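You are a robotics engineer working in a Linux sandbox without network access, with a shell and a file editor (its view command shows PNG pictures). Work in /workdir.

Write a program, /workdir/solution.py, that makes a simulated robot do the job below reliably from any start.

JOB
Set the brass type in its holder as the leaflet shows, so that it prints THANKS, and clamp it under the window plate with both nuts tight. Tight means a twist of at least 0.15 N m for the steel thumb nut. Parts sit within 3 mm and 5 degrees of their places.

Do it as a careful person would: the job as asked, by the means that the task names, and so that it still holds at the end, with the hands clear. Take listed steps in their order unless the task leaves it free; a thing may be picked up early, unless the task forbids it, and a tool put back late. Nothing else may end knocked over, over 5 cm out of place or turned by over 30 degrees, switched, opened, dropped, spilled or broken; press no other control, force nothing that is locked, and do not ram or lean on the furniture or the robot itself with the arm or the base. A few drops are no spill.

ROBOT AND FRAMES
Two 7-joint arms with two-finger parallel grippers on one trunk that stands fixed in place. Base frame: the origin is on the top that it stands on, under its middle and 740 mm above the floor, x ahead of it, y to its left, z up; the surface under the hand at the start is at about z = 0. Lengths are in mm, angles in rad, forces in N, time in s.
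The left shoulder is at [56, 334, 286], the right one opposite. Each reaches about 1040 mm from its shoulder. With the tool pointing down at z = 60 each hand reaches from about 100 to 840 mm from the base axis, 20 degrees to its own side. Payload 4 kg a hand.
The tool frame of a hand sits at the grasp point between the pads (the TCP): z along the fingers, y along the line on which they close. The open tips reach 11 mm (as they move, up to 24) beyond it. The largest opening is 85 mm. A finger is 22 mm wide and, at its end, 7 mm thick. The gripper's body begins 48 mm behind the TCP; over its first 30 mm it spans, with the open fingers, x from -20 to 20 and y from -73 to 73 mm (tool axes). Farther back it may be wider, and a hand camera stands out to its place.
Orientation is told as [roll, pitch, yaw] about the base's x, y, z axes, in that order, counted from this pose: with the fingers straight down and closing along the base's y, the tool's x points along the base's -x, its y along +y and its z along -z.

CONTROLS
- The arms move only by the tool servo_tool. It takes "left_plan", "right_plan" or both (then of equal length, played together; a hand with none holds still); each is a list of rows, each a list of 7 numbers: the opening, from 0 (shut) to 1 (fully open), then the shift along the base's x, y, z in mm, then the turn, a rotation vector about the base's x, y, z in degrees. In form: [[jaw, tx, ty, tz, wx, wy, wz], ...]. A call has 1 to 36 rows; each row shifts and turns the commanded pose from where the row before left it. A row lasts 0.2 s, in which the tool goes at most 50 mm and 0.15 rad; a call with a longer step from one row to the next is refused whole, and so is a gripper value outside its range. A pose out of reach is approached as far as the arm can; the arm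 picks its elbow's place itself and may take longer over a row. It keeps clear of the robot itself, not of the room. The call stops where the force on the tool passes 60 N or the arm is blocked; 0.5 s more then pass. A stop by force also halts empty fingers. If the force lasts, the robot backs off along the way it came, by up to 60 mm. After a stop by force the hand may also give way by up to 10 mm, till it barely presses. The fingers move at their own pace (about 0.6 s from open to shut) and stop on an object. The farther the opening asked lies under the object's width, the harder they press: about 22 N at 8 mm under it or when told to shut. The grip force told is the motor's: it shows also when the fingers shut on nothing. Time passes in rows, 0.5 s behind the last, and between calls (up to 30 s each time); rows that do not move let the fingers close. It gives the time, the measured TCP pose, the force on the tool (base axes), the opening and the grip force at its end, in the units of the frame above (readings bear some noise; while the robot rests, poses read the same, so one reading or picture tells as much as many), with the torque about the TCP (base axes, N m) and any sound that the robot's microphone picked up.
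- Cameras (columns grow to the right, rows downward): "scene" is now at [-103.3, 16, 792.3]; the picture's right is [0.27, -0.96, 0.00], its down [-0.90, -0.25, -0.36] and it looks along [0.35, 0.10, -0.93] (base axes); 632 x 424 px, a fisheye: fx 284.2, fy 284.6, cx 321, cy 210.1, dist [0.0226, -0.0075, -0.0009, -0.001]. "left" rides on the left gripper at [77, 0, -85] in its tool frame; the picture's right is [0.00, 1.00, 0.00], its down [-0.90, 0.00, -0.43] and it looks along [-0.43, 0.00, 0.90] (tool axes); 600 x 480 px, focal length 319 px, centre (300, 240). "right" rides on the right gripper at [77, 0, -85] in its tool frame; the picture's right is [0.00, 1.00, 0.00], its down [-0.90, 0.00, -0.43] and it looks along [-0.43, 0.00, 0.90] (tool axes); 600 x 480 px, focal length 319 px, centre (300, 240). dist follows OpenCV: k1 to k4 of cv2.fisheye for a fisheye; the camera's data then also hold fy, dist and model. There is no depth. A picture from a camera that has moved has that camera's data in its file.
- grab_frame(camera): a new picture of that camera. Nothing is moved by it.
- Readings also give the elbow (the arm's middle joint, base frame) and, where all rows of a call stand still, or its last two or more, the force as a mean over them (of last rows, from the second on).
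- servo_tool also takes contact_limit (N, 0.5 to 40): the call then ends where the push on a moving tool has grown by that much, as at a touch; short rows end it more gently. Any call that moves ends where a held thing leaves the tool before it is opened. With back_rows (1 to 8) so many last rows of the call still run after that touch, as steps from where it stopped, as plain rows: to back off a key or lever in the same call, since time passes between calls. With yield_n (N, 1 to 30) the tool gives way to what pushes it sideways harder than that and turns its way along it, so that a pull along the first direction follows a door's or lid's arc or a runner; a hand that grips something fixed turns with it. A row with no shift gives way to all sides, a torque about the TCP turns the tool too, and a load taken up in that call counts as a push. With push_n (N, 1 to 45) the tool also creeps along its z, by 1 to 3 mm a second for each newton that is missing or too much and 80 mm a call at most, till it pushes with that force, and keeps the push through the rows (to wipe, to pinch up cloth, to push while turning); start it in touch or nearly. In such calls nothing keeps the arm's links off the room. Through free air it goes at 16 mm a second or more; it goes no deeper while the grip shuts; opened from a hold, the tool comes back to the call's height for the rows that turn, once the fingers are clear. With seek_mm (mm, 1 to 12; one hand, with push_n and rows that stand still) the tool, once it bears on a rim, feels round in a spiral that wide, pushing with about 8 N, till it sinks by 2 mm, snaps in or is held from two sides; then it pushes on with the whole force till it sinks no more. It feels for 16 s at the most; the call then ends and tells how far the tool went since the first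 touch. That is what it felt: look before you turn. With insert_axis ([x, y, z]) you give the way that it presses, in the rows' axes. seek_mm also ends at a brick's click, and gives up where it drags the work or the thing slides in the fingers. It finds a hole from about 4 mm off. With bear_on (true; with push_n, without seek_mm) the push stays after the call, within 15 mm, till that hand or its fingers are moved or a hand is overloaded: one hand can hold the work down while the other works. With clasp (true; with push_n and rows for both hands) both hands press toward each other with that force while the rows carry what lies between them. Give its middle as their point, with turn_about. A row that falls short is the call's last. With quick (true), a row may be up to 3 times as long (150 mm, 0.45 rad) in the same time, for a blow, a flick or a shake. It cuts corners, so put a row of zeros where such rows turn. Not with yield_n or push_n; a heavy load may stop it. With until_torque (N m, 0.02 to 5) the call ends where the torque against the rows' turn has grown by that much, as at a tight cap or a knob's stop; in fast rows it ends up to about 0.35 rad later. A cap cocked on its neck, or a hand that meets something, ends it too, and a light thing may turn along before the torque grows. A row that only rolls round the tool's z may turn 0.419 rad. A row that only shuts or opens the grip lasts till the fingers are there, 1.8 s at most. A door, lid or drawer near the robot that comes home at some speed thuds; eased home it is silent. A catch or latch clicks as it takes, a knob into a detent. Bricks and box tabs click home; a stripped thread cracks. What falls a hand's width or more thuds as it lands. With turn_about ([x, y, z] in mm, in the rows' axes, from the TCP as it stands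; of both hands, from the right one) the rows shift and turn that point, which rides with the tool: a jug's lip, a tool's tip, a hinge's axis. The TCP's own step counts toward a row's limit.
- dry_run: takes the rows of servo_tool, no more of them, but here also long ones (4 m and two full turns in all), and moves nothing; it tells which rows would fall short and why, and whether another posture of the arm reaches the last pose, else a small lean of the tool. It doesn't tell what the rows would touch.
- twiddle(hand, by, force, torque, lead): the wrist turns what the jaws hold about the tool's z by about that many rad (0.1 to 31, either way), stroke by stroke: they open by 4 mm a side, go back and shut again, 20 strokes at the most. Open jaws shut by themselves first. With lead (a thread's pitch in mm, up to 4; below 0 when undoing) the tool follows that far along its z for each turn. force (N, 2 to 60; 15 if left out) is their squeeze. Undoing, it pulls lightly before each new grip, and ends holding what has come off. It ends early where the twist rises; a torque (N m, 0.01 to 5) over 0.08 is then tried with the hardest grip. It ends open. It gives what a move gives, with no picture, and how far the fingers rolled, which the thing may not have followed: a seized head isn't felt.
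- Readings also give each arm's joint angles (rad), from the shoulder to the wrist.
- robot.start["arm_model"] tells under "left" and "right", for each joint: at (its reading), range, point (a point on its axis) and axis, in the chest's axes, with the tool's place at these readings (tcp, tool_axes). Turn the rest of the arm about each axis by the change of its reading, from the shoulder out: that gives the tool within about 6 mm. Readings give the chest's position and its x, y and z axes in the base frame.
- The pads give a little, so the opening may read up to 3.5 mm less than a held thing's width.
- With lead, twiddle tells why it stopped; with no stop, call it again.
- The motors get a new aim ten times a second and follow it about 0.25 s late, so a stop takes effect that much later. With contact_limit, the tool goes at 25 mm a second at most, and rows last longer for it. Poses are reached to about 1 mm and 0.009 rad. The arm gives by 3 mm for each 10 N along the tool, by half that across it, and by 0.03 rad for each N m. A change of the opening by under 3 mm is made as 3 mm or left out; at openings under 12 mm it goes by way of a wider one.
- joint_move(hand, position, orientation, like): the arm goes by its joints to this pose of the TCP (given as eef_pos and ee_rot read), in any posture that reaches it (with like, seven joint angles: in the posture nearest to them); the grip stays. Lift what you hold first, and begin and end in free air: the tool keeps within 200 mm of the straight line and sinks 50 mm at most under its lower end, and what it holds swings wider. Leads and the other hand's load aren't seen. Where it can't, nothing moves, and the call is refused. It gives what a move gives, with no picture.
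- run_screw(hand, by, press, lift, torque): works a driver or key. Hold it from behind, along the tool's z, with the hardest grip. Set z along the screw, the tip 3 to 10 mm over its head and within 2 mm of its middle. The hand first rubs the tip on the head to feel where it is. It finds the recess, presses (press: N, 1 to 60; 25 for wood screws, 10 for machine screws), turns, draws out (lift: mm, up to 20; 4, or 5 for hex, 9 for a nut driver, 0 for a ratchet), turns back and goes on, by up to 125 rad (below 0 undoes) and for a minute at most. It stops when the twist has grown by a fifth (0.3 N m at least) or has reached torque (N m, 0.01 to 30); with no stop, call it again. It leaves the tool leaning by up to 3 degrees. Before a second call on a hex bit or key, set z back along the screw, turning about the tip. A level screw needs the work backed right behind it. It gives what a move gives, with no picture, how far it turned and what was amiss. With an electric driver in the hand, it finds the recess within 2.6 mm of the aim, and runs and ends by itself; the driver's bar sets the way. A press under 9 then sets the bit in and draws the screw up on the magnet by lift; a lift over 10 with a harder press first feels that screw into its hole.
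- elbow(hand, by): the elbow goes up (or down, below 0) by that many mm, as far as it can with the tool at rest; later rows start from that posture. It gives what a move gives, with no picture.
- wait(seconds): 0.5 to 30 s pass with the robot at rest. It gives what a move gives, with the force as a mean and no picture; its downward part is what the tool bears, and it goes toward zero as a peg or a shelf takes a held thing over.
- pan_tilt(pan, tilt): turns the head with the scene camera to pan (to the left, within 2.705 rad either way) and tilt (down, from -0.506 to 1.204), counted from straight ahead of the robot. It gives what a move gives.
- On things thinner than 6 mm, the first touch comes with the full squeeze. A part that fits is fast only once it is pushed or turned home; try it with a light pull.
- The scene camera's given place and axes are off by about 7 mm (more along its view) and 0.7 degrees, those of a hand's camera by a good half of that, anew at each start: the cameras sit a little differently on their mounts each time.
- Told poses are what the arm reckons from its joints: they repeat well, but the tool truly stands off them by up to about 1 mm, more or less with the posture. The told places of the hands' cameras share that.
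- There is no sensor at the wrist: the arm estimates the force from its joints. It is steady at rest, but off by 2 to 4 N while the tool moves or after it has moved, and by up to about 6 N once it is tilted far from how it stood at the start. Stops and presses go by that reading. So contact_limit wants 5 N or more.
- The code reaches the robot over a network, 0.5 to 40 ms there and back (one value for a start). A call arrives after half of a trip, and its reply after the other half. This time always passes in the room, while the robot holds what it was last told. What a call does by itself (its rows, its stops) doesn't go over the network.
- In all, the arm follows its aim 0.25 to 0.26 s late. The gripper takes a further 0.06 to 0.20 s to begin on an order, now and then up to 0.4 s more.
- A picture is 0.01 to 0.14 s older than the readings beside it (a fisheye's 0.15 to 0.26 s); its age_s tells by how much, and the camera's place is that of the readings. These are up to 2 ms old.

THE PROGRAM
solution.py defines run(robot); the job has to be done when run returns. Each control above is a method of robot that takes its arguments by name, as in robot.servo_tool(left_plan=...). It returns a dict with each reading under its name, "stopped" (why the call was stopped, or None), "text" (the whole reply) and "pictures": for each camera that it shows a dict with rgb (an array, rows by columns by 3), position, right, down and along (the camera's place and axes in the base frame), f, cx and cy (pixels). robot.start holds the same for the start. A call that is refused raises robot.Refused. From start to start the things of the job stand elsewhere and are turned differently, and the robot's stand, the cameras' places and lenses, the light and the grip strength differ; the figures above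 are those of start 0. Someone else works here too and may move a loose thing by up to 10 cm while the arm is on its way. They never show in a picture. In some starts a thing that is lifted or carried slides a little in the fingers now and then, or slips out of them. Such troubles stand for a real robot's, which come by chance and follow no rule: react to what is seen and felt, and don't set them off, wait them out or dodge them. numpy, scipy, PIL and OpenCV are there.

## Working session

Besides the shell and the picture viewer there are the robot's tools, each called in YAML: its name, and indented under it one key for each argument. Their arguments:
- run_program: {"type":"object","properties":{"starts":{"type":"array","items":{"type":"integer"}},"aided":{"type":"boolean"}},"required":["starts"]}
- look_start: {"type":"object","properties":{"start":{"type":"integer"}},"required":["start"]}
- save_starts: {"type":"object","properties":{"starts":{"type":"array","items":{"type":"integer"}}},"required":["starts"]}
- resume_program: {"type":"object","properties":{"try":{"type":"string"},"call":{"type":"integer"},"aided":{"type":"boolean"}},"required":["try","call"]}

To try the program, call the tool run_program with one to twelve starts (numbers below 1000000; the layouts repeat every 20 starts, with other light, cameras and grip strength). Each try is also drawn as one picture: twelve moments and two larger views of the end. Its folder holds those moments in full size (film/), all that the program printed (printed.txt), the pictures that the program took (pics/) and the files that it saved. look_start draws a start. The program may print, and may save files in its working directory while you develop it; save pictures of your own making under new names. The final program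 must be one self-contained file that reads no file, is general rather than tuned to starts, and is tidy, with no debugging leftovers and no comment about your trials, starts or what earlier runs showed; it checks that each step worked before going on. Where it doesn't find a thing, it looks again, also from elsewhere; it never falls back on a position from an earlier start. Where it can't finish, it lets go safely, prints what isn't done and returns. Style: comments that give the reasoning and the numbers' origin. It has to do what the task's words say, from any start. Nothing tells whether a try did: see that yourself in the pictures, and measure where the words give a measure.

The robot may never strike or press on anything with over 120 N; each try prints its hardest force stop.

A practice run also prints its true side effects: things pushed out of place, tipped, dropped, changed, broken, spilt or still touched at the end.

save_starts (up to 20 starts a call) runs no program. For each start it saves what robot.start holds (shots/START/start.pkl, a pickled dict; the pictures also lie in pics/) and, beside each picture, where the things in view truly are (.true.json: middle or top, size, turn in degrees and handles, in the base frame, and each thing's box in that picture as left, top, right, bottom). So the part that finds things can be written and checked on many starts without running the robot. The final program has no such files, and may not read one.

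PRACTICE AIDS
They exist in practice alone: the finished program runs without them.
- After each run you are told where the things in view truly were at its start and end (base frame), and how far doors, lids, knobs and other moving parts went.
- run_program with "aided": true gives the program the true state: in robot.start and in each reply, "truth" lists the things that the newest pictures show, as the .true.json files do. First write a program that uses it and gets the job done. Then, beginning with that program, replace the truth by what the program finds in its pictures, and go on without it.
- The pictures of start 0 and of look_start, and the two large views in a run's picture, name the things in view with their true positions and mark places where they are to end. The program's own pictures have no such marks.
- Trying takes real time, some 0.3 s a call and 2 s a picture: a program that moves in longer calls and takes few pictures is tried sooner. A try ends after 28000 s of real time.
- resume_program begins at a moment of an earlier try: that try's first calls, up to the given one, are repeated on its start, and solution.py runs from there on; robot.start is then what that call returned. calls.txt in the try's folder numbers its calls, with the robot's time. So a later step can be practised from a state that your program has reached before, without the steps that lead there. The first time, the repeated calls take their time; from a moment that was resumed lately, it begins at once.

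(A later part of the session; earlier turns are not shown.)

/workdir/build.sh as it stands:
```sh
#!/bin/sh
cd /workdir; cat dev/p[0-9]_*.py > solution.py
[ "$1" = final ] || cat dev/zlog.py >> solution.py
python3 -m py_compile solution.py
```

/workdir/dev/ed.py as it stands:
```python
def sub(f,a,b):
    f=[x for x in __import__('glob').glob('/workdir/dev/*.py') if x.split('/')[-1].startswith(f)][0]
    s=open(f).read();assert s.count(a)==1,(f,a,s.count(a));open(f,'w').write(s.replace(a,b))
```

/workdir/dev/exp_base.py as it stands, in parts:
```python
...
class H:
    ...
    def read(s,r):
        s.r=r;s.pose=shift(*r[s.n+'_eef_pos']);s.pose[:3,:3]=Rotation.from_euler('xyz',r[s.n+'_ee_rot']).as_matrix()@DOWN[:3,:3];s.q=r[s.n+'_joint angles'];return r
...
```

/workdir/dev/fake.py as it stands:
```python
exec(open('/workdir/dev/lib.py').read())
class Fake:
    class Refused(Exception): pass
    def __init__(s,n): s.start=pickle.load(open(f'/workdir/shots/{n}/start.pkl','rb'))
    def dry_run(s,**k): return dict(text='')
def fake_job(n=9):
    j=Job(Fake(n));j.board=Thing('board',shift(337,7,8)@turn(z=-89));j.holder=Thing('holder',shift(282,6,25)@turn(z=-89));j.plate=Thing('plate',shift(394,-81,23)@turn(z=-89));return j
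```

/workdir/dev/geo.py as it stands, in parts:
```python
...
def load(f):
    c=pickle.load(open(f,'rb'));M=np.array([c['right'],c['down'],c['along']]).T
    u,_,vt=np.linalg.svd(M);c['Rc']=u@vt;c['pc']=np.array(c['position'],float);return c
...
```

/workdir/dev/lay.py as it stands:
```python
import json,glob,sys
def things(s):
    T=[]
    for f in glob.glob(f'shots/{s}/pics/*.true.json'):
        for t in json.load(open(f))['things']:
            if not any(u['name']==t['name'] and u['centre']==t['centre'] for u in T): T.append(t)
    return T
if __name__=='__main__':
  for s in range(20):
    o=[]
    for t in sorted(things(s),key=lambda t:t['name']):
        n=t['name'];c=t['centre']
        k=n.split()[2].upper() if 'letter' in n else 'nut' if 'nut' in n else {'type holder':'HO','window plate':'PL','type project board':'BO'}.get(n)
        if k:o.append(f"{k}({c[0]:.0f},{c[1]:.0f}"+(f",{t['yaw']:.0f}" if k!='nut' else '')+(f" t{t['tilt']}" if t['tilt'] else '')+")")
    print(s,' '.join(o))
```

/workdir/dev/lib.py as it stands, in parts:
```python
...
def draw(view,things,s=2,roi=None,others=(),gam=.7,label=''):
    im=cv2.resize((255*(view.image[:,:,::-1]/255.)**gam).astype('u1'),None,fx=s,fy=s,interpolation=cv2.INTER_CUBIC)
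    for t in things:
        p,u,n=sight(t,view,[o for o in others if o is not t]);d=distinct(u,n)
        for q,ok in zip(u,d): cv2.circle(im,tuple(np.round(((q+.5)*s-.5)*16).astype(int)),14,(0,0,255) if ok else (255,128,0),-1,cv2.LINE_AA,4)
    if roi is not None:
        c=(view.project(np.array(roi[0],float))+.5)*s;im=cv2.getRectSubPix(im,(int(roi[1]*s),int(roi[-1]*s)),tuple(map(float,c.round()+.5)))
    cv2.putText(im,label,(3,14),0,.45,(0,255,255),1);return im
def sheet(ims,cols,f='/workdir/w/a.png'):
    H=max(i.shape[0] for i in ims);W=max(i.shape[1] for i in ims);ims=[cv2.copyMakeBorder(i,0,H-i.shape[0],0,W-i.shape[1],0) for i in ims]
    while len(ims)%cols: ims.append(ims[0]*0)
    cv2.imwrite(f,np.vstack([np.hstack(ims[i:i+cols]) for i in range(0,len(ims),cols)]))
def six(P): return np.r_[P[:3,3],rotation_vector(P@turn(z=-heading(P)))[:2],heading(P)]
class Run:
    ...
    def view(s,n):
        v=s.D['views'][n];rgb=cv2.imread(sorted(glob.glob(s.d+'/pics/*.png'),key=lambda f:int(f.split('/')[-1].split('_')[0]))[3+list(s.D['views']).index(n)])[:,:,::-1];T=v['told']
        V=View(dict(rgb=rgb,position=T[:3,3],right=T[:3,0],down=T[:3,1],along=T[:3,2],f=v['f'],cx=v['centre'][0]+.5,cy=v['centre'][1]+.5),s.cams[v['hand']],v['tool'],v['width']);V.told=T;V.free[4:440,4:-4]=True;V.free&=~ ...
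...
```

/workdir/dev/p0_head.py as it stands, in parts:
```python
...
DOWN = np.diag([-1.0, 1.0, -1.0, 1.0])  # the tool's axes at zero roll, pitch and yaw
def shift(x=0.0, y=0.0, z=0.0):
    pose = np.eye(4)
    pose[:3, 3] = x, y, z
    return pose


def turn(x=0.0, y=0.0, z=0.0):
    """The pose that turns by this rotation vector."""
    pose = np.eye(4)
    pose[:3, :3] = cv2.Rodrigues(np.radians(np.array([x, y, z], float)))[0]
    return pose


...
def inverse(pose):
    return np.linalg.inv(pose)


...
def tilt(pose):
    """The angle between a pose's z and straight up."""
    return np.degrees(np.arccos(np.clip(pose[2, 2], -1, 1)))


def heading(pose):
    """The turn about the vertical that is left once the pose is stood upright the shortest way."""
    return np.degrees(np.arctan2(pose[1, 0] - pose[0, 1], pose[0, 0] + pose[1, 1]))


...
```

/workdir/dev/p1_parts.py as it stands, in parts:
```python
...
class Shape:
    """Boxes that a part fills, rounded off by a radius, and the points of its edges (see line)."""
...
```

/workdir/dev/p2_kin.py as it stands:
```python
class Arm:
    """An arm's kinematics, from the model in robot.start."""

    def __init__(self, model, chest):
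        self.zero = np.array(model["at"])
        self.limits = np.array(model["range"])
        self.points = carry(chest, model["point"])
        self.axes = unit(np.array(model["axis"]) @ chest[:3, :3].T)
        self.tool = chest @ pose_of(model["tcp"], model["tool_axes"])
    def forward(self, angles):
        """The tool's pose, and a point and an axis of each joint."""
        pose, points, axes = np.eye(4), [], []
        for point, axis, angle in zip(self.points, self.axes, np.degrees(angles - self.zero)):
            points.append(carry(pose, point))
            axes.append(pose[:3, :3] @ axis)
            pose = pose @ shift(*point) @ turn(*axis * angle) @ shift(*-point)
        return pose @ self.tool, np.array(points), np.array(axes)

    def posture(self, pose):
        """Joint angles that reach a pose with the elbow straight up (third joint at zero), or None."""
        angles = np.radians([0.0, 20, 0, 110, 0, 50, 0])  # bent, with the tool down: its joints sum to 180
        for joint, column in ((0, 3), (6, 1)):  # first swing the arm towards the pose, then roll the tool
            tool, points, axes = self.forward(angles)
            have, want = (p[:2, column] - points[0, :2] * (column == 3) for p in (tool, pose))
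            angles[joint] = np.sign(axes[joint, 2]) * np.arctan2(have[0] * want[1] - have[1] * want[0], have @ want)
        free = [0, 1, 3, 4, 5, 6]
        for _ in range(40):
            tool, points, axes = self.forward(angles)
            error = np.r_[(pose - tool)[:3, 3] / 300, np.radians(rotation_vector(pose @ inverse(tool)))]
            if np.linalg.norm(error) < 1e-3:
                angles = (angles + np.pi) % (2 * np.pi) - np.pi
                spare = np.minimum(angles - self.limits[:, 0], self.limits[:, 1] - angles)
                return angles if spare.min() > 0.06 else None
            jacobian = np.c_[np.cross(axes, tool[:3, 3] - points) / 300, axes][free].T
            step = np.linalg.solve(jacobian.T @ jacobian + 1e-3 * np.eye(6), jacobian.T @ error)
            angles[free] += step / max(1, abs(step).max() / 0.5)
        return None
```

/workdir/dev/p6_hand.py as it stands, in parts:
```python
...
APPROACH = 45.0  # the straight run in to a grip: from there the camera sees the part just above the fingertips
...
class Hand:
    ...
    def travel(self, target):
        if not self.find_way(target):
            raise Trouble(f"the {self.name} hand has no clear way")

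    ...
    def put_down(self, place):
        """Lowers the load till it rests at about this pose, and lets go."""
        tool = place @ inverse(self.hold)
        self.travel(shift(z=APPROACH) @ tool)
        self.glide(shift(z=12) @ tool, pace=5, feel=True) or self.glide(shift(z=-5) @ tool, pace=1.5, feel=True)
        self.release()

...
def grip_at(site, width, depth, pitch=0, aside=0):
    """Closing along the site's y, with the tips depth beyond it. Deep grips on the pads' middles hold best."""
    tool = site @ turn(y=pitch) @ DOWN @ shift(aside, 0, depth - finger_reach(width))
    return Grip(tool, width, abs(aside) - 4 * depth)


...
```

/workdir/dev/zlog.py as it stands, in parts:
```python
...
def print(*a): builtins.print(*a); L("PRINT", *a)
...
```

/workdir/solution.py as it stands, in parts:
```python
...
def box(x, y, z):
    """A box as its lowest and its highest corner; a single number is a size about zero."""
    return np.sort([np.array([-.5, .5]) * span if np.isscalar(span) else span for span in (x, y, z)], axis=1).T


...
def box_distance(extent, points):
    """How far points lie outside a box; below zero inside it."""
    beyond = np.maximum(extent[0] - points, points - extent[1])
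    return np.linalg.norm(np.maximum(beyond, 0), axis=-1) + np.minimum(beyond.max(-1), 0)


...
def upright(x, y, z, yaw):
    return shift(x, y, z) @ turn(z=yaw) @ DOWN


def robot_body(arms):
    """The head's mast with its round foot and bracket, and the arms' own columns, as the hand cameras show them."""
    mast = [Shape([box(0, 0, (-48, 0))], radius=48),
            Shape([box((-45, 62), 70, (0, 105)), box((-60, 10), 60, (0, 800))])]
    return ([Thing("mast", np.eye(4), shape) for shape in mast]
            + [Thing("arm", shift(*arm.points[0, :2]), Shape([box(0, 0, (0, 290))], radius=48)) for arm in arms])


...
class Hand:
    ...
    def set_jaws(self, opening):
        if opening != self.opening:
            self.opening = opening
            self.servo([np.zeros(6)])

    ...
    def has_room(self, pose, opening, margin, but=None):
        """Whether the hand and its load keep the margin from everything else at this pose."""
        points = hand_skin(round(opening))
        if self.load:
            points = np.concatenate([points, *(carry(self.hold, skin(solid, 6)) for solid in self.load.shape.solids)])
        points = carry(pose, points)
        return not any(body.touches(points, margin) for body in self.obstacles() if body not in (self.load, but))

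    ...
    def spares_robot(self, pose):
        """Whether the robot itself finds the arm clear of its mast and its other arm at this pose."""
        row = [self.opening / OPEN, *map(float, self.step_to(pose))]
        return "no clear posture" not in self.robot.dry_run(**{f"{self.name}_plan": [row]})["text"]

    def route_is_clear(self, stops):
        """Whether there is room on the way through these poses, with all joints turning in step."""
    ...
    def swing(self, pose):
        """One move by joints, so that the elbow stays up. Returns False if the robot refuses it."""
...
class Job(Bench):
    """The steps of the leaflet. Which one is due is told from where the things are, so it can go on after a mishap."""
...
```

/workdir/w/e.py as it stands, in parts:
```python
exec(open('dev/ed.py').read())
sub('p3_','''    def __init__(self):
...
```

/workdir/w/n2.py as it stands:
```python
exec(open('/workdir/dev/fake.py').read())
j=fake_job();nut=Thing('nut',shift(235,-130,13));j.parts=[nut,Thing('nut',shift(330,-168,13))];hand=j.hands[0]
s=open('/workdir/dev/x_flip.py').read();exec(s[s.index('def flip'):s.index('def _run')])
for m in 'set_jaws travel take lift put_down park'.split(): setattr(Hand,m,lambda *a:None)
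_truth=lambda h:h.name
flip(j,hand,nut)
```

```bash
cd /workdir; cat > w/n3.py <<'E'
exec(open('/workdir/dev/fake.py').read())
j=fake_job();h=j.hands[0];print(np.degrees(h.arm.limits).T)
g=grip_at(turn(z=180),22,1.2,60,7).tool;print(six(g@DOWN))
for nm,P in [('5 pick',shift(427,-117,13+45)@g),('5 put',shift(320,20,19+45)@turn(z=180)@turn(y=90)@g),('9 pick',shift(235,-130,13)@g@shift(z=-45))]:
    a=h.arm.posture(P);print(nm,six(P@DOWN),P[:3,2],np.degrees(a))
E
python3 w/n3.py; grep -h REFUSED runs/017*/log.txt | cut -c20-150 | sort | uniq -c
```

```text
[[-175. -126. -175.    2. -175. -117. -175.]
 [ 175.  126.  175.  145.  175.  117.  175.]]
[-16.57   0.    17.65  -0.   -60.   180.  ]
5 pick [ 410.43 -117.     75.65   -0.    -60.    180.  ] [ 0.87 -0.   -0.5 ] [  79.43   55.3     0.    104.41   88.36   58.38 -156.41]
5 put [302.35  20.    80.57   0.   -30.    -0.  ] [ 0.5   0.   -0.87] [ 74.04  31.32   0.   129.38  71.97  30.36  38.94]
9 pick [ 179.46 -130.     53.15   -0.    -60.    180.  ] [ 0.87 -0.   -0.5 ] [ 107.73   59.67    0.     97.79   62.18   68.87 -156.96]
     13     REFUSED joint_move it found no way there; nothing moved
```

```bash
cd /workdir; cat > dev/x_jm.py <<'E'

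def _run(robot):
    job = Job(robot); h = job.hands[0]; h.make_way(); rng = np.random.default_rng(int(robot.start['left_eef_pos'][0]*10)); out = []
    while len(out) < 90:
        b = rng.uniform(0, 360); lean = rng.choice([0, 30, 45, 60])
        P = shift(rng.uniform(200, 400), rng.uniform(-170, 250), rng.uniform(120, 160)) @ turn(z=b) @ turn(y=lean) @ turn(z=rng.choice([0, 180])) @ DOWN
        a = h.arm.posture(P)
        if a is None or not h.has_room(P, 85, 50) or not h.route_is_clear([P]): continue
        a0 = h.angles; dry = h.spares_robot(P); t0 = _S['clock']; ok = h.swing(P)
        out.append(dict(a0=a0, a=a, P=P, dry=dry, ok=ok, a1=h.angles, t=_S['clock'] - t0))
    pickle.dump(out, open('jm.pkl', 'wb')); print(sum(o['ok'] for o in out))
E
./build.sh; cat dev/x_jm.py >> solution.py; python3 -m py_compile solution.py
```

```text
(no output)
```

run_program:
  starts: [9,4]

```text
start 9: the program ran to its end; ended at 560 s after 181 calls; force stops 0; side effects: none; picture: runs/022_start9/film.png
truly, at the start (base frame, mm): type holder middle [282.0, 6.0, 24.0], turned -89.0 degrees; brass letter t type middle [399.0, 114.0, 20.0], turned 153.0 degrees; brass letter h type middle [237.0, 281.0, 20.0], turned -146.0 degrees; brass letter a type middle [414.0, 292.0, 20.0], turned -85.0 degrees; brass letter n type middle [485.0, -9.0, 20.0], turned -55.0 degrees; brass letter k type middle [343.0, -70.0, 20.0], turned 10.0 degrees; brass letter s type middle [344.0, 276.0, 20.0], turned 81.0 degrees; window plate middle [394.0, -81.0, 21.0], turned -89.0 degrees; steel thumb nut middle [235.0, -130.0, 13.0], turned -24.0 degrees; steel thumb nut middle [330.0, -168.0, 13.0], turned 95.0 degrees; stamp leaflet middle [614.0, -15.0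, 133.0], turned -90.0 degrees; brass letter y type middle [423.0, 195.0, 20.0], turned -88.0 degrees; type project board middle [337.0, 7.0, 9.0], turned -89.0 degrees; brass letter l type middle [227.0, 196.0, 20.0], turned -84.0 degrees; floral paper pad middle [619.0, 520.0, 14.0], turned -97.0 degrees; script paper pad middle [624.0, 525.0, 5.0], turned -86.0 degrees
truly, at the end (base frame, mm): type holder middle [282.0, 6.0, 24.0], turned -89.0 degrees; brass letter t type middle [399.0, 114.0, 20.0], turned 153.0 degrees; brass letter h type middle [237.0, 281.0, 20.0], turned -146.0 degrees; brass letter a type middle [414.0, 292.0, 20.0], turned -85.0 degrees; brass letter n type middle [485.0, -9.0, 20.0], turned -55.0 degrees; brass letter k type middle [343.0, -70.0, 20.0], turned 10.0 degrees; brass letter s type middle [344.0, 276.0, 20.0], turned 81.0 degrees; window plate middle [394.0, -81.0, 21.0], turned -89.0 degrees; steel thumb nut middle [235.0, -130.0, 13.0], turned -24.0 degrees; steel thumb nut middle [330.0, -168.0, 13.0], turned 95.0 degrees; type project board middle [337.0, 7.0, 9.0], turned -89.0 degrees; brass letter l type middle [227.0, 196.0, 20.0], turned -84.0 degrees; stamp leaflet middle [614.0, -15.0, 133.0], turned -90.0 degrees; brass letter y type middle [423.0, 195.0, 20.0], turned -88.0 degrees
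90

start 4: the program ran to its end; ended at 575 s after 181 calls; force stops 0; side effects: none; picture: runs/022_start4/film.png
truly, at the start (base frame, mm): type holder middle [284.0, -15.0, 24.0], turned -90.0 degrees; brass letter t type middle [427.0, 66.0, 20.0], turned 26.0 degrees; brass letter h type middle [218.0, -80.0, 20.0], turned 33.0 degrees; brass letter a type middle [347.0, 272.0, 20.0], turned -103.0 degrees; brass letter n type middle [371.0, 97.0, 20.0], turned -105.0 degrees; brass letter k type middle [320.0, -181.0, 20.0], turned 131.0 degrees; brass letter s type middle [299.0, 154.0, 20.0], turned -93.0 degrees; window plate middle [394.0, -105.0, 21.0], turned -90.0 degrees; steel thumb nut middle [147.0, -98.0, 5.0], turned 0.0 degrees; steel thumb nut middle [338.0, -88.0, 13.0], turned 28.0 degrees; stamp leaflet middle [611.0, -45.0, 133.0], turned -90.0 degrees; brass letter y type middle [429.0, 170.0, 20.0], turned -89.0 degrees; type project board middle [339.0, -15.0, 9.0], turned -90.0 degrees; brass letter l type middle [234.0, 176.0, 20.0], turned -86.0 degrees
truly, at the end (base frame, mm): type holder middle [284.0, -15.0, 24.0], turned -90.0 degrees; brass letter t type middle [427.0, 66.0, 20.0], turned 26.0 degrees; brass letter h type middle [218.0, -80.0, 20.0], turned 33.0 degrees; brass letter a type middle [347.0, 272.0, 20.0], turned -103.0 degrees; brass letter n type middle [371.0, 97.0, 20.0], turned -105.0 degrees; brass letter k type middle [320.0, -181.0, 20.0], turned 131.0 degrees; brass letter s type middle [299.0, 154.0, 20.0], turned -93.0 degrees; window plate middle [394.0, -105.0, 21.0], turned -90.0 degrees; steel thumb nut middle [147.0, -98.0, 5.0], turned 0.0 degrees; steel thumb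 nut middle [338.0, -88.0, 13.0], turned 28.0 degrees; type project board middle [339.0, -15.0, 9.0], turned -90.0 degrees; stamp leaflet middle [615.0, -44.0, 133.0], turned -91.0 degrees; brass letter y type middle [429.0, 170.0, 20.0], turned -89.0 degrees; brass letter l type middle [234.0, 176.0, 20.0], turned -86.0 degrees
90
```

```bash
cd /workdir; cat > w/n4.py <<'E'
exec(open('/workdir/dev/lib.py').read())
for s in (9,4):
    O=pickle.load(open(f'runs/022_start{s}/jm.pkl','rb'))
    print(sum(o['dry'] for o in O))
    for o in O:
        d=np.degrees(abs(o['a']-o['a0']));e=np.degrees(abs(o['a1']-o['a']).max())
        if e>5 or o['t']>d.max()/20+2.5 or o['t']<d.max()/30: print(s,six(o['P']@DOWN).round(),np.degrees(o['a0']).round(),np.degrees(o['a']).round(),np.degrees(o['a1']).round(),round(o['t'],1),round(d.max()))
    print(np.sort([np.degrees(abs(o['a']-o['a0'])).max() for o in O]).round()[::6],np.sort([o['t'] for o in O]).round(1)[::6])
E
python3 w/n4.py; for r in runs/017*/; do grep -B3 -A2 REFUSED $r/log.txt | grep -v " fit " | cut -c1-170 | head -14; done
```

```text
90
[ 17.  32.  43.  49.  56.  67.  76.  86. 111. 124. 133. 141. 158. 187. 221.] [ 1.5  2.4  2.8  3.3  3.5  4.1  4.5  5.   6.4  7.   7.4  7.9  8.7 10.1 11.9]
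90
4 [206. 111. 154.   0.   0. -35.] [  56.   31.    1.  111.   28.   59. -142.] [ 56.   8.   0. 131.   0.  40. 160.] [ 52.   8.  -5. 131.   1.  41. 158.] 15.8 301
[ 21.  29.  35.  42.  48.  62.  69.  84. 108. 115. 133. 154. 176. 199. 281.] [ 1.7  2.2  2.4  2.9  3.2  3.9  4.3  4.8  6.2  6.6  7.4  8.5  9.6 10.8 14.9]
[ 142    239   265]    recognise [136, 139, 142] nut[ 426.62 -116.68   13.02   -0.01   -0.     -0.  ]
[ 142    239   265]   < examine nut[ 426.62 -116.68   13.      0.      0.     -0.  ]
[ 142    239   265]   > examine nut [  66. -160.   13.]
[ 147    244   270]    REFUSED joint_move it found no way there; nothing moved
[ 149    245   271]    REFUSED joint_move it found no way there; nothing moved
[ 151    246   272]    REFUSED joint_move it found no way there; nothing moved
[ 153    246   273]    REFUSED joint_move it found no way there; nothing moved
[ 155    248   274]    REFUSED joint_move it found no way there; nothing moved
[ 157    249   276]    REFUSED joint_move it found no way there; nothing moved
[ 159    249   276]    REFUSED joint_move it found no way there; nothing moved
[ 161    250   277]    REFUSED joint_move it found no way there; nothing moved
[ 163    251   279]    REFUSED joint_move it found no way there; nothing moved
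[ 166    254   281]    REFUSED joint_move it found no way there; nothing moved
[ 170    258   287]    dry rom here; it does with the tool turned by [0.105, -0.244, -0.052] rad about the base axes)
[ 673   1260  1355]     glide [ 184.91 -201.83   31.41  -17.43   41.44   22.66] miss [-0.25  0.04 -0.04  0.32  0.25 -0.07]  w27.7
[ 675   1262  1356]   glide [ 185.18 -201.71   76.26  -17.5    41.37   23.04] miss [-0.4   1.1  -0.26 -0.06 -0.   -0.  ]  w22.7
[ 675   1262  1356]   > put_down [ 220. -200.   18.   -0.  -90.  180.]
[ 677   1263  1359]    REFUSED joint_move it found no way there; nothing moved
[ 679   1264  1361]    REFUSED joint_move it found no way there; nothing moved
[ 682   1281  1381]    glide [ 209.54 -199.99   49.91    0.09  -44.96 -179.61] miss [ 0.27  0.32  0.63 -0.14 -0.04  0.  ]  w22.7
[ 683   1284  1384]    glide [ 209.54 -199.99   32.91    0.09  -44.96 -179.61] miss [ 5.08 -0.05 -3.9  -0.17 -0.04 -0.08] TOUCH w22.7
```

```bash
cd /workdir; cat > dev/x_jm.py <<'E'

def _run(robot):
    job = Job(robot); h = job.hands[0]; h.make_way(); h.set_jaws(22)
    g = grip_at(turn(z=180),22,1.2,60,7).tool
    def tr(tag, P):
        a0 = np.degrees(h.angles).round(); t0 = _S['clock']; ok = h.swing(P); print(tag, ok, a0, np.degrees(h.arm.posture(P)).round(), round(_S['clock'] - t0, 1)); return ok
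    hub = upright(310, 0, 200, 180)
    for z in (60, 120, 0):
        A = shift(427,-117,58+z)@g; B = shift(320,20,64+z)@turn(z=180)@turn(y=90)@g; C = shift(235,-130,33+z)@g@shift(z=-45)
        tr('hub', hub); tr(f'A{z}', A)
        if not tr(f'B{z}', B):
            tr('half', shift(*A[:3,3]) @ shift(*-B[:3,3]) @ B @ turn(z=180)); tr('B', B)
        tr('hub', hub); tr(f'C{z}', C)
E
./build.sh; cat dev/x_jm.py >> solution.py; python3 -m py_compile solution.py
```

```text
(no output)
```

run_program:
  starts: [5]
  aided: true

```text
start 5: the program ran to its end; ended at 84 s after 17 calls; force stops 0; side effects: none; picture: runs/023_start5/film.png
truly, at the start (base frame, mm): type holder middle [234.0, -65.0, 24.0], turned -90.0 degrees; brass letter t type middle [436.0, -45.0, 20.0], turned 103.0 degrees; brass letter a type middle [384.0, 161.0, 20.0], turned 87.0 degrees; brass letter n type middle [374.0, 79.0, 20.0], turned -51.0 degrees; brass letter k type middle [416.0, -189.0, 20.0], turned -46.0 degrees; brass letter s type middle [288.0, 212.0, 20.0], turned -83.0 degrees; window plate middle [344.0, -155.0, 21.0], turned -90.0 degrees; steel thumb nut middle [64.0, -162.0, 5.0], turned 30.0 degrees; steel thumb nut middle [427.0, -117.0, 13.0], turned -65.0 degrees; stamp leaflet middle [570.0, -55.0, 133.0], turned -90.0 degrees; brass letter y type middle [379.0, 120.0, 20.0], turned -89.0 degrees; type project board middle [289.0, -65.0, 9.0], turned -90.0 degrees; brass letter l type middle [184.0, 126.0, 20.0], turned -86.0 degrees
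truly, at the end (base frame, mm): type holder middle [234.0, -65.0, 24.0], turned -90.0 degrees; brass letter t type middle [436.0, -45.0, 20.0], turned 103.0 degrees; brass letter a type middle [384.0, 161.0, 20.0], turned 87.0 degrees; brass letter n type middle [374.0, 79.0, 20.0], turned -51.0 degrees; brass letter k type middle [416.0, -189.0, 20.0], turned -46.0 degrees; brass letter s type middle [288.0, 212.0, 20.0], turned -83.0 degrees; window plate middle [344.0, -155.0, 21.0], turned -90.0 degrees; steel thumb nut middle [64.0, -162.0, 5.0], turned 30.0 degrees; steel thumb nut middle [427.0, -117.0, 13.0], turned -65.0 degrees; type project board middle [289.0, -65.0, 9.0], turned -90.0 degrees; brass letter y type middle [379.0, 120.0, 20.0], turned -89.0 degrees; brass letter l type middle [184.0, 126.0, 20.0], turned -86.0 degrees; stamp leaflet middle [570.0, -55.0, 133.0], turned -90.0 degrees
hub True [ -2.  19. -38.  88.  12.  77. 142.] [ 53.  21.   0. 102.  -0.  57. -53.] 10.5
A60 True [ 51.  21.  -2. 102.   1.  57. -54.] [  79.   48.    0.  105.   84.   59. -148.] 5.5
B60 True [  80.   47.    1.  105.   83.   58. -148.] [ 74.  22.   0. 126.  55.  36.  59.] 11.1
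hub True [ 72.  22.  -2. 126.  55.  36.  59.] [ 53.  21.   0. 102.  -0.  57. -53.] 6.3
C60 False [ 53.  21.   1. 102.  -0.  57. -53.] [ 108.   50.    0.   99.   60.   73. -149.] 0.0
hub True [ 53.  21.   1. 102.  -0.  57. -53.] [ 53.  21.   0. 102.  -0.  57. -53.] 0.8
A120 True [ 53.  21.   1. 102.  -0.  57. -53.] [  79.   40.    0.  104.   79.   60. -139.] 5.0
B120 True [  80.   41.    1.  104.   79.   60. -138.] [ 74.  14.   0. 122.  44.  44.  74.] 11.4
hub True [ 74.  14.  -1. 121.  44.  45.  74.] [ 53.  21.   0. 102.  -0.  57. -53.] 7.1
C120 False [ 53.  21.   0. 102.   0.  57. -53.] [ 108.   43.    0.   98.   58.   77. -142.] 0.0
hub True [ 53.  21.   0. 102.   0.  57. -53.] [ 53.  21.   0. 102.  -0.  57. -53.] 0.7
A0 True [ 53.  21.   0. 102.   0.  57. -53.] [  79.   55.    0.  105.   88.   58. -157.] 5.9
B0 True [  79.   55.   -0.  104.   88.   59. -156.] [ 74.  31.   0. 129.  72.  30.  39.] 10.5
hub True [ 73.  31.  -2. 129.  73.  31.  38.] [ 53.  21.   0. 102.  -0.  57. -53.] 5.3
C0 False [ 53.  21.   0. 102.   0.  57. -52.] [ 108.   57.    0.   98.   62.   70. -155.] 0.0
```

```bash
cd /workdir; python3 - <<'E'
exec(open('dev/ed.py').read())
sub('p6_','''        """Lowers the load till it rests at about this pose, and lets go."""
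        tool = place @ inverse(self.hold)
        self.travel(shift(z=APPROACH) @ tool)
''','''        """Lowers the load till it rests at about this pose, and lets go. The hand stays upright on its way there."""
        tool = place @ inverse(self.hold)
        above = shift(z=APPROACH) @ tool
        for pose in (self.pose, above):
            if tilt(pose @ DOWN) > 10:
                self.travel(upright(*pose[:3, 3] + (0, 0, 15), heading(pose @ DOWN)))
        self.travel(above)
''')
sub('p2_','''        return pose @ self.tool, np.array(points), np.array(axes)
''','''        return pose @ self.tool, np.array(points), np.array(axes)

    def spares_mast(self, angles):
        """Whether the links from the shoulder to the wrist pass the head's mast, which is 30 mm behind the origin."""
        links = np.linspace(*self.forward(angles)[1][[1, 5], :2], 30)  # from above they make one line
        return np.linalg.norm(links - (-30, 0), axis=1).min() > 125
''')
sub('p2_','return angles if spare.min() > 0.06 else None','return angles if spare.min() > 0.06 and self.spares_mast(angles) else None')
E
cat > w/n3.py <<'E'
exec(open('/workdir/dev/fake.py').read())
j=fake_job();h=j.hands[0]
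for a in ([79,55,0,104,88,58,-156],[108,57,0,98,62,70,-155]):
    p=h.arm.forward(np.radians(a))[1];print(p, np.linalg.norm(np.linspace(*p[[1,5],:2],30)-(-30,0),axis=1).min())
# how near did accepted looks come?
for r in '0345689':
    R=Run('017_start'+r);m=[]
    for n,v in R.D['views'].items():
        arm=j.hands[v['hand']=='right'].arm;sm=Arm.spares_mast;Arm.spares_mast=lambda *a:True;a=arm.posture(v['tool']);Arm.spares_mast=sm
        if a is not None: m.append(np.linalg.norm(np.linspace(*arm.forward(a)[1][[1,5],:2],30)-(-30,0),axis=1).min())
    print(r,np.sort(m)[:6])
E
python3 w/n3.py
```

```text
[[  59.9   330.2   157.6 ]
 [  65.18  331.2   285.9 ]
 [ 104.33  163.32  406.6 ]
 [ 131.03   -7.09  527.26]
 [ 138.96  -81.65  332.69]
 [ 146.22 -118.81  233.72]
 [ 290.65 -118.22  149.1 ]] 152.49951172125387
[[  59.9   330.2   157.6 ]
 [  65.    328.51  285.9 ]
 [  16.58  158.8   400.51]
 [ -43.95   -7.1   515.08]
 [ -77.3   -88.89  326.2 ]
 [ -91.12 -131.37  230.12]
 [  54.16 -133.47  146.97]] 17.013273051168618
0 [ 18.31  54.63  75.89 100.66 107.34 109.12]
3 [124.61 140.61 154.62 156.11 157.94 166.81]
4 [123.74 154.32 155.18 155.25 156.29 159.97]
5 [ 54.7   61.66  85.59 116.92 134.74 149.66]
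6 [ 87.1  112.19 116.14 117.21 117.34 117.6 ]
8 [ 12.84  22.85  53.16  70.52  71.29 102.05]
9 [ 56.99  78.9  123.31 140.17 146.29 152.04]
```

```bash
cd /workdir; python3 - <<'E'
exec(open('dev/ed.py').read())
sub('p2_','''        """Whether the links from the shoulder to the wrist pass the head's mast, which is 30 mm behind the origin."""
        links = np.linspace(*self.forward(angles)[1][[1, 5], :2], 30)  # from above they make one line
        return np.linalg.norm(links - (-30, 0), axis=1).min() > 125
''','''        """Whether the links, about 55 mm in radius, pass the mast. From above they make a line to the wrist."""
        return box_distance(MAST, np.linspace(*self.forward(angles)[1][[1, 5]], 30)).min() > 62
''')
sub('p2_','class Arm:','''MAST = box((-60, 10), 60, (0, 800))  # which carries the head, as the hand cameras show it


class Arm:''')
sub('p6_','box((-60, 10), 60, (0, 800))])]','MAST])]')
sub('p6_','''    mast = [Shape([box(0, 0, (-48, 0))], radius=48),
            Shape([box((-45, 62), 70, (0, 105)), MAST])]''','''    mast = [Shape([box(0, 0, (-48, 0))], radius=48), Shape([box((-45, 62), 70, (0, 105)), MAST])]''')
E
head -12 dev/p2_kin.py; tail -5 dev/p1_parts.py; ./build.sh; cat dev/x_flip.py >> solution.py; python3 -m py_compile solution.py; python3 w/n2.py
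```

```text
MAST = box((-60, 10), 60, (0, 800))  # which carries the head, as the hand cameras show it


class Arm:
    """An arm's kinematics, from the model in robot.start."""

    def __init__(self, model, chest):
        self.zero = np.array(model["at"])
        self.limits = np.array(model["range"])
        self.points = carry(chest, model["point"])
        self.axes = unit(np.array(model["axis"]) @ chest[:3, :3].T)
        self.tool = chest @ pose_of(model["tcp"], model["tool_axes"])
GLYPHS = {letter: Shape(SHAPES[letter].solids, glyph_edges(glyph, 1.5)) for letter, (_, *glyph) in TYPES.items()}
SHAPES.update(type=type_shape(20.5), holder=holder_shape(), plate=plate_shape(), nut=nut_shape(),
              blocks=Shape([box((x - 6, x + 6), 38, (-15, -PLATE_THICKNESS)) for x in (-78, 78)]),
              lump=Shape([box(0, 0, 0)], radius=18),  # brass that has not been made out
              board=Shape([box(700, 300, (-BOARD_TOP, 0))], [loop(rectangle(700, 300), 15)]))
no flip
```

run_program:
  starts: [9,5]
  aided: true

```text
start 9: the program ran to its end; ended at 440 s after 235 calls; force stops 0; side effects: type nut0 is still touched; picture: runs/024_start9/film.png
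truly, at the start (base frame, mm): type holder middle [282.0, 6.0, 24.0], turned -89.0 degrees; brass letter t type middle [399.0, 114.0, 20.0], turned 153.0 degrees; brass letter h type middle [237.0, 281.0, 20.0], turned -146.0 degrees; brass letter a type middle [414.0, 292.0, 20.0], turned -85.0 degrees; brass letter n type middle [485.0, -9.0, 20.0], turned -55.0 degrees; brass letter k type middle [343.0, -70.0, 20.0], turned 10.0 degrees; brass letter s type middle [344.0, 276.0, 20.0], turned 81.0 degrees; window plate middle [394.0, -81.0, 21.0], turned -89.0 degrees; steel thumb nut middle [235.0, -130.0, 13.0], turned -24.0 degrees; steel thumb nut middle [330.0, -168.0, 13.0], turned 95.0 degrees; stamp leaflet middle [614.0, -15.0, 133.0], turned -90.0 degrees; brass letter y type middle [423.0, 195.0, 20.0], turned -88.0 degrees; type project board middle [337.0, 7.0, 9.0], turned -89.0 degrees; brass letter l type middle [227.0, 196.0, 20.0], turned -84.0 degrees; floral paper pad middle [619.0, 520.0, 14.0], turned -97.0 degrees; script paper pad middle [624.0, 525.0, 5.0], turned -86.0 degrees
truly, at the end (base frame, mm): type holder middle [282.0, 6.0, 24.0], turned -89.0 degrees; brass letter t type middle [399.0, 114.0, 20.0], turned 153.0 degrees; brass letter h type middle [237.0, 281.0, 20.0], turned -146.0 degrees; brass letter a type middle [414.0, 292.0, 20.0], turned -85.0 degrees; brass letter n type middle [485.0, -9.0, 20.0], turned -55.0 degrees; brass letter k type middle [331.0, -126.0, 20.0], turned 8.0 degrees; brass letter s type middle [344.0, 276.0, 20.0], turned 81.0 degrees; window plate middle [394.0, -81.0, 21.0], turned -89.0 degrees; steel thumb nut middle [284.0, -95.0, 50.0], turned -124.0 degrees; steel thumb nut middle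 [330.0, -168.0, 13.0], turned 95.0 degrees; type project board middle [337.0, 7.0, 9.0], turned -89.0 degrees; brass letter l type middle [227.0, 196.0, 20.0], turned -84.0 degrees; brass letter y type middle [423.0, 195.0, 20.0], turned -88.0 degrees; stamp leaflet middle [614.0, -15.0, 133.0], turned -90.0 degrees
no flip
(0, 0, 0, 0, 1.2) touch 41.2 ([285.0, -95.0, 41.0], -115.0, 0) STUCK
(0.4, 0, 0, 0, 1.2) touch 41.2 ([285.0, -95.0, 41.0], -124.0, 0) STUCK
(0, 0, 0, 15, 1.2) touch 40.9 ([285.0, -95.0, 41.0], -109.0, 0) STUCK
(0, 0, 0, 0, 4) touch 41.0 ([284.0, -95.0, 41.0], -125.0, 0) STUCK
Traceback (most recent call last):
  File "solution.py", line 1657, in run
    try: _run(_R(robot))
         ~~~~^^^^^^^^^^^
  File "solution.py", line 1705, in _run
    probe(job, nut, 1, [(0,0,0,0,1.2),(.4,0,0,0,1.2),(0,0,0,15,1.2),(0,0,0,0,4)])
    ~~~~~^^^^^^^^^^^^^^^^^^^^^^^^^^^^^^^^^^^^^^^^^^^^^^^^^^^^^^^^^^^^^^^^^^^^^^^^
  File "solution.py", line 1679, in probe
    place = next(job.resting_places(nut, RESTS[:1], hand, inverse(hand.hold)))
StopIteration

start 5: the program ran to its end; ended at 436 s after 239 calls; force stops 0; side effects: none; picture: runs/024_start5/film.png
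truly, at the start (base frame, mm): type holder middle [234.0, -65.0, 24.0], turned -90.0 degrees; brass letter t type middle [436.0, -45.0, 20.0], turned 103.0 degrees; brass letter a type middle [384.0, 161.0, 20.0], turned 87.0 degrees; brass letter n type middle [374.0, 79.0, 20.0], turned -51.0 degrees; brass letter k type middle [416.0, -189.0, 20.0], turned -46.0 degrees; brass letter s type middle [288.0, 212.0, 20.0], turned -83.0 degrees; window plate middle [344.0, -155.0, 21.0], turned -90.0 degrees; steel thumb nut middle [64.0, -162.0, 5.0], turned 30.0 degrees; steel thumb nut middle [427.0, -117.0, 13.0], turned -65.0 degrees; stamp leaflet middle [570.0, -55.0, 133.0], turned -90.0 degrees; brass letter y type middle [379.0, 120.0, 20.0], turned -89.0 degrees; type project board middle [289.0, -65.0, 9.0], turned -90.0 degrees; brass letter l type middle [184.0, 126.0, 20.0], turned -86.0 degrees
truly, at the end (base frame, mm): type holder middle [234.0, -65.0, 24.0], turned -90.0 degrees; brass letter t type middle [436.0, -45.0, 20.0], turned 103.0 degrees; brass letter a type middle [384.0, 161.0, 20.0], turned 87.0 degrees; brass letter k type middle [416.0, -189.0, 20.0], turned -46.0 degrees; brass letter s type middle [288.0, 212.0, 20.0], turned -83.0 degrees; window plate middle [344.0, -155.0, 21.0], turned -90.0 degrees; steel thumb nut middle [64.0, -162.0, 5.0], turned 30.0 degrees; steel thumb nut middle [320.0, 20.0, 13.0], turned -30.0 degrees; type project board middle [289.0, -65.0, 9.0], turned -90.0 degrees; brass letter y type middle [379.0, 120.0, 20.0], turned -89.0 degrees; brass letter l type middle [184.0, 126.0, 20.0], turned -86.0 degrees; stamp leaflet middle [570.0, -55.0, 133.0], turned -90.0 degrees
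put [320.  20.  19.  -0. -90. 180.] ([320.0, 22.0, 19.0], 90.0, 90)
put [280.   120.    13.   127.28 127.28   0.  ] ([279.0, 120.0, 13.0], 151.0, 180)
(0, 0, 0, 0, 1.2) - 34.4 ([234.0, -166.0, 35.0], 61.0, 179) 
(0.4, 0, 0, 0, 1.2) - 35.5 ([234.0, -166.0, 36.0], 61.0, 180) 
(0, 0, 0, 15, 1.2) - 34.1 ([234.0, -165.0, 34.0], 75.0, 179) 
(0, 0, 0, 0, 4) - 34.3 ([234.0, -165.0, 34.0], 61.0, 179)
```

```bash
cd /workdir; sed -n 512,655p runs/017_start8/log.txt | grep -E "recognise|PRINT|put_down|TRUTH" | cut -c1-170; python3 - <<'E'
import json,glob
for s in range(20):
    t=json.load(open(sorted(glob.glob(f'/workdir/shots/{s}/pics/*scene.true.json'))[0]));t=t if isinstance(t,list) else t['things']
    print(s,[(x['name'].replace('brass letter ','').replace('steel thumb ',''),x['tilt']) for x in t if x.get('tilt',0)>2 and 'leaflet' not in x['name']],end='; ')
E
```

```text
[ 600   1091  1214] PRINT While trying to put the second nut on: the nut has slipped out of the fingers.
[ 611   1111  1231]   recognise [605, 608, 611] nut[ 178.54 -210.5    -1.07   -8.45  -47.4   167.31]
[ 611   1111  1236] PRINT While trying to put the second nut on: there is no way to grip the nut.
[ 620   1144  1260]   recognise [614, 617, 620] nut[ 176.91 -210.47   -1.47    2.04  -88.17 -178.57]
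[ 620   1144  1262] PRINT While trying to put the second nut on: there is no way to grip the nut.
[ 629   1175  1285]   recognise [623, 626, 629] nut[ 176.46 -209.9     1.08    1.83  -88.65 -178.72]
[ 635   1206  1306] PRINT While trying to put the second nut on: the nut is not where it was.
[ 646   1219  1318]   recognise [640, 643, 646] nut[ 173.94 -208.5    11.44   32.1     5.39  -80.1 ]
[ 655   1236  1331] PRINT While trying to put the second nut on: the fingers have not got the nut.
[ 666   1248  1344]   recognise [660, 663, 666] nut[ 175.74 -205.97   11.47  -36.03   82.     23.61]
[ 675   1262  1356]   > put_down [ 220. -200.   18.   -0.  -90.  180.]
[ 694   1301  1400]     recognise [688, 691, 694] nut[ 221.18 -200.8    20.18    2.36   90.18   -0.83]
[ 702   1318  1413] PRINT While trying to put the second nut on: the fingers have not got the nut.
[ 713   1329  1425]   recognise [707, 710, 713] nut[ 209.07 -199.57   20.62   80.03  -13.37  -99.  ]
[ 722   1344  1437]   > put_down [ 220. -200.   13.    0.    0.  180.]
[ 738   1370  1470]     recognise [732, 735, 738] nut[ 219.49 -200.54   12.87    0.01   -0.02    0.  ]
0 [('h type', 24)]; 1 []; 2 []; 3 []; 4 []; 5 []; 6 [('h type', 26), ('nut', 25)]; 7 [('nut', 24)]; 8 [('t type', 90), ('nut', 47)]; 9 []; 10 []; 11 [('k type', 90)]; 12 []; 13 [('nut', 31)]; 14 [('h type', 90)]; 15 []; 16 [('nut', 40)]; 17 []; 18 []; 19 []; 
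```

```bash
cd /workdir; cat > w/n5.py <<'E'
exec(open('/workdir/dev/lib.py').read())
R=Run('017_start8');ims=[]
for ns in ([605,608,611],[614,617,620],[640,643,646],[660,663,666],[688,691,694],[707,710,713]):
    for n in ns:
        v=R.view(n);t=min([t for t in v.truth if 'nut' in t['name']],key=lambda t:np.linalg.norm(np.array(t['centre'])-(190,-205,15)))
        ims.append(draw(v,[],3,(t['centre'],70),label=f"{n} {t['centre']} {t['yaw']} {t['tilt']}"))
sheet(ims,6)
E
python3 w/n5.py
```

```text
(no output)
```

View /workdir/w/a.png

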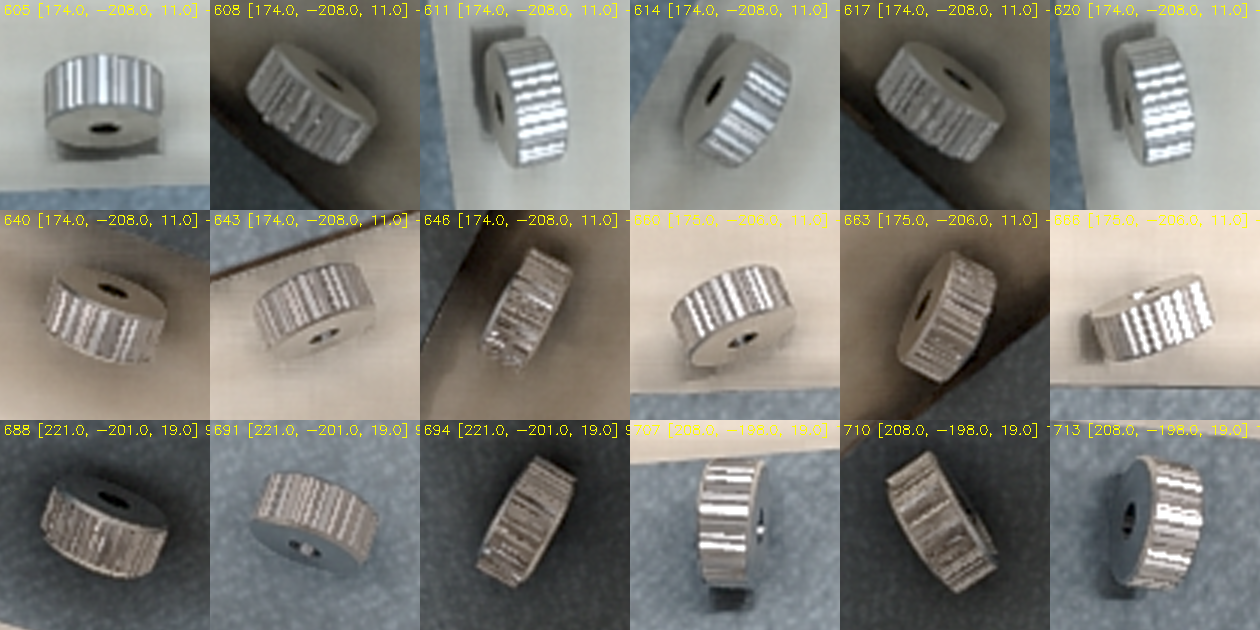

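```bash
cd /workdir; cat dev/t3.py; cat dev/lay.py | head -40; ls runs/008_start6 runs/008_start6/pics | head -20; python3 -c "
import pickle;D=pickle.load(open('runs/008_start6/data.pkl','rb'));print(list(D)[:60]);print({k:type(v) for k,v in list(D.values())[0].items()})"
```

```text
exec(open('/workdir/dev/lib.py').read())
M=pickle.load(open('w/mounts.pkl','rb'));ims=[];rng=np.random.default_rng(0);FITS=[]
for f in RUNS:
    s,V,cams=loadrun(f)
    S=Survey([v for k,v in V.items() if '_S' in k],[]);S.balance()
    for h in cams: cams[h].mount=M[s,h]
    for k in [k for k in V if '_O' in k and k.endswith('_0')]:
        vs=[V[k],V[k[:-1]+'1']];ts=[t for t in vs[1].truth if t['name']==vs[1].target]
        if not ts: continue
        t=min(ts,key=lambda t:np.linalg.norm(np.array(t['centre'])-vs[1].tool[:3,3]));c=np.array(t['centre'],float);nut='nut' in t['name']
        spot=np.r_[c[:2]+rng.normal(0,4,2),13 if nut else 18];t0=time.time()
        th=recognise('nut' if nut else 'type',spot,vs,[]);sc=m=2;b=th
        dy=(heading(b.pose)-t['yaw']+180)%360-180
        bad=th is None or np.linalg.norm(b.position-c)>3 or abs(tilt(b.pose)-t['tilt'])>3 or not nut and (b.name.lower()!=t['name'].split()[2] or min(abs(dy),180-abs(dy) if b.name in 'HNS' else 999)>2)
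        if bad or t['tilt'] or sc<1.75 or nut: print('BAD' if bad else '   ',s,k,t['name'][6:],t['tilt'],'->',b.name,f'{sc:.2f} m{m:.2f}',b.position-c,f'tilt {tilt(b.pose):.1f} dyaw {dy:.1f}',f'{time.time()-t0:.1f}s')
        if bad or t['tilt']: ims+=[draw(v,[b],1.9,(c,100),label=f'{s} {b.name} {sc:.2f}') for v in vs]
        if not bad: FITS.append((f,k,b.name,b.pose,t,sc,m))
sheet(ims,8);print(len(FITS),np.sort([x[-1] for x in FITS if x[2]!='nut'])[:8])
import json,glob,sys
def things(s):
    T=[]
    for f in glob.glob(f'shots/{s}/pics/*.true.json'):
        for t in json.load(open(f))['things']:
            if not any(u['name']==t['name'] and u['centre']==t['centre'] for u in T): T.append(t)
    return T
if __name__=='__main__':
  for s in range(20):
    o=[]
    for t in sorted(things(s),key=lambda t:t['name']):
        n=t['name'];c=t['centre']
        k=n.split()[2].upper() if 'letter' in n else 'nut' if 'nut' in n else {'type holder':'HO','window plate':'PL','type project board':'BO'}.get(n)
        if k:o.append(f"{k}({c[0]:.0f},{c[1]:.0f}"+(f",{t['yaw']:.0f}" if k!='nut' else '')+(f" t{t['tilt']}" if t['tilt'] else '')+")")
    print(s,' '.join(o))
runs/008_start6:
calls.txt
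data.pkl
film
film.png
log.txt
pics
printed.txt
solution.py

runs/008_start6/pics:
000_left.json
000_left.png
000_right.json
000_right.png
000_scene.json
000_scene.png
005_left.json
005_left.png
008_left.json
['left_S0', 'left_S1', 'left_S2', 'left_S3', 'left_C0', 'left_C1', 'left_C2', 'left_C3', 'left_C4', 'left_O0_0', 'left_O0_1', 'left_O1_0', 'left_O1_1', 'left_O3_0', 'left_O3_1', 'left_O4_0', 'left_O4_1', 'left_O6_0', 'left_O6_1', 'left_O7_0', 'left_O7_1', 'right_S0', 'right_S1', 'right_S2', 'right_S3', 'right_C0', 'right_C1', 'right_C2', 'right_C3', 'right_C4']
{'position': <class 'numpy.ndarray'>, 'right': <class 'numpy.ndarray'>, 'down': <class 'numpy.ndarray'>, 'along': <class 'numpy.ndarray'>, 'f': <class 'float'>, 'cx': <class 'float'>, 'cy': <class 'float'>, 'age_s': <class 'float'>, 'rgb': <class 'numpy.ndarray'>, 'hand': <class 'str'>, 'width': <class 'float'>, 'pose': <class 'numpy.ndarray'>, 'truth': <class 'list'>, 'q': <class 'list'>, 'elbow': <class 'list'>}
```

```bash
cd /workdir; grep -B14 "not got the K" runs/017_start7/log.txt | cut -c1-200; grep -B8 -A3 "withdrawing" runs/017_start7/log.txt | cut -c1-200; grep -h SOUND runs/017*/log.txt | head -3; grep -n -i "sound\|thud\|click" runs/017_start7/calls.txt | head -3
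```

```text
[ 305    512   556]  > release
[ 307    514   558]   glide [284.92  19.79  96.73   0.01   0.29 -91.67] miss [-0.09  0.08 -0.   -0.   -0.   -0.  ]  w32.4
[ 308    514   558]  fit holder[283.6    5.94  25.25   0.     0.03 -91.72] by [-0.35  0.31  0.25 -0.03 -0.    0.04] met 0.95 views [308]
[ 308    514   558]  > confirm N[284.26  18.25  29.25   0.     0.03 -91.82] <1>
[ 308    514   558]   fit N[284.44  18.16  29.23  -0.1   -0.04 -91.77] by [ 0.08  0.18 -0.02  0.08 -0.1   0.05] met 0.95 views [308]
[ 308    514   558] > set_type K
[ 308    514   558]  > choose_grip K[483.41  75.4   19.     0.     0.     8.23] (grip[-2.8   0.   22.87  0.    0.    0.  ]w22.0,grip[ -2.8    0.    22.87   0.     0.   180.  ]w22.0) .
[ 310    514   559]  < choose_grip (right,grip[-2.8   0.   22.87  0.    0.    0.  ]w22.0,34.00,[284.61  39.48  29.25   0.     0.03 -91.72])
[ 310    514   559]  > pick_up K[483.41  75.4   19.     0.     0.     8.23] right grip[-2.8   0.   22.87  0.    0.    0.  ]w22.0 34.00
[ 313    521   564]   > confirm K[483.41  75.4   19.     0.     0.     8.23] <1>
[ 313    521   564]    fit K[483.49  75.22  18.94   0.01  -0.1    8.26] by [ 0.05 -0.2  -0.06 -0.   -0.1   0.03] met 0.96 views [313]
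[ 313    521   564]   > take K[483.49  75.22  18.94   0.01  -0.1    8.26] [480.68  74.81  41.81   0.01  -0.1    8.26] 22.00
[ 314    522   565]    glide [480.64  74.81  66.81   0.01  -0.1    8.26] miss [-0.62 -0.3  -0.02 -0.29  0.27 -0.22]  w32.4
[ 315    524   567]    glide [480.68  74.81  41.81   0.01  -0.1    8.26] miss [ 0.48 -0.65  0.18 -0.29  0.27 -0.22]  w32.4
[ 316    525   568] PRINT While trying to set the K: the fingers have not got the K.
[ 739   1426  1367]   > confirm plate[298.18 -13.79  45.39  -0.33   6.1  -91.51] <1>
[ 739   1426  1367]    fit plate[298.16 -12.71  42.54  -0.77   2.41 -91.48] by [-1.11  0.25 -2.82  3.7  -0.35  0.01] met 0.58 views [739]
[ 739   1426  1367]   > take plate[298.16 -12.71  42.54  -0.77   2.41 -91.48] [298.89 -12.47  59.88  -0.77   2.41  88.52] 52.00
[ 740   1427  1368]    glide [299.94 -12.13  84.85  -0.77   2.41  88.52] miss [-0.51  0.77 -0.35 -0.02 -0.02 -0.27]  w64.0
[ 741   1429  1369]    glide [298.89 -12.47  59.88  -0.77   2.41  88.52] miss [-0.07  0.08  0.25 -0.07 -0.02 -0.27]  w64.0
[ 742   1430  1371] PRINT While trying to lay the plate on: the fingers have not got the plate.
[ 742   1430  1371] > get_clear
[ 742   1430  1371]  > release
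[ 744   1433  1374] PRINT While withdrawing: the right hand has fallen short.
[ 745   1447  1382] PRINT Not done: lay the plate on, put the first nut on, put the second nut on, tighten the first nut, tighten the second nut
[ 745   1447  1382] END board[338.52   3.79   8.     0.     0.    88.2 ] 
[ 745   1447  1382] END leaflet[523.41   3.79   0.     0.   -62.     0.  ] 
[ 264    493   537]    SOUND heard: thud
```

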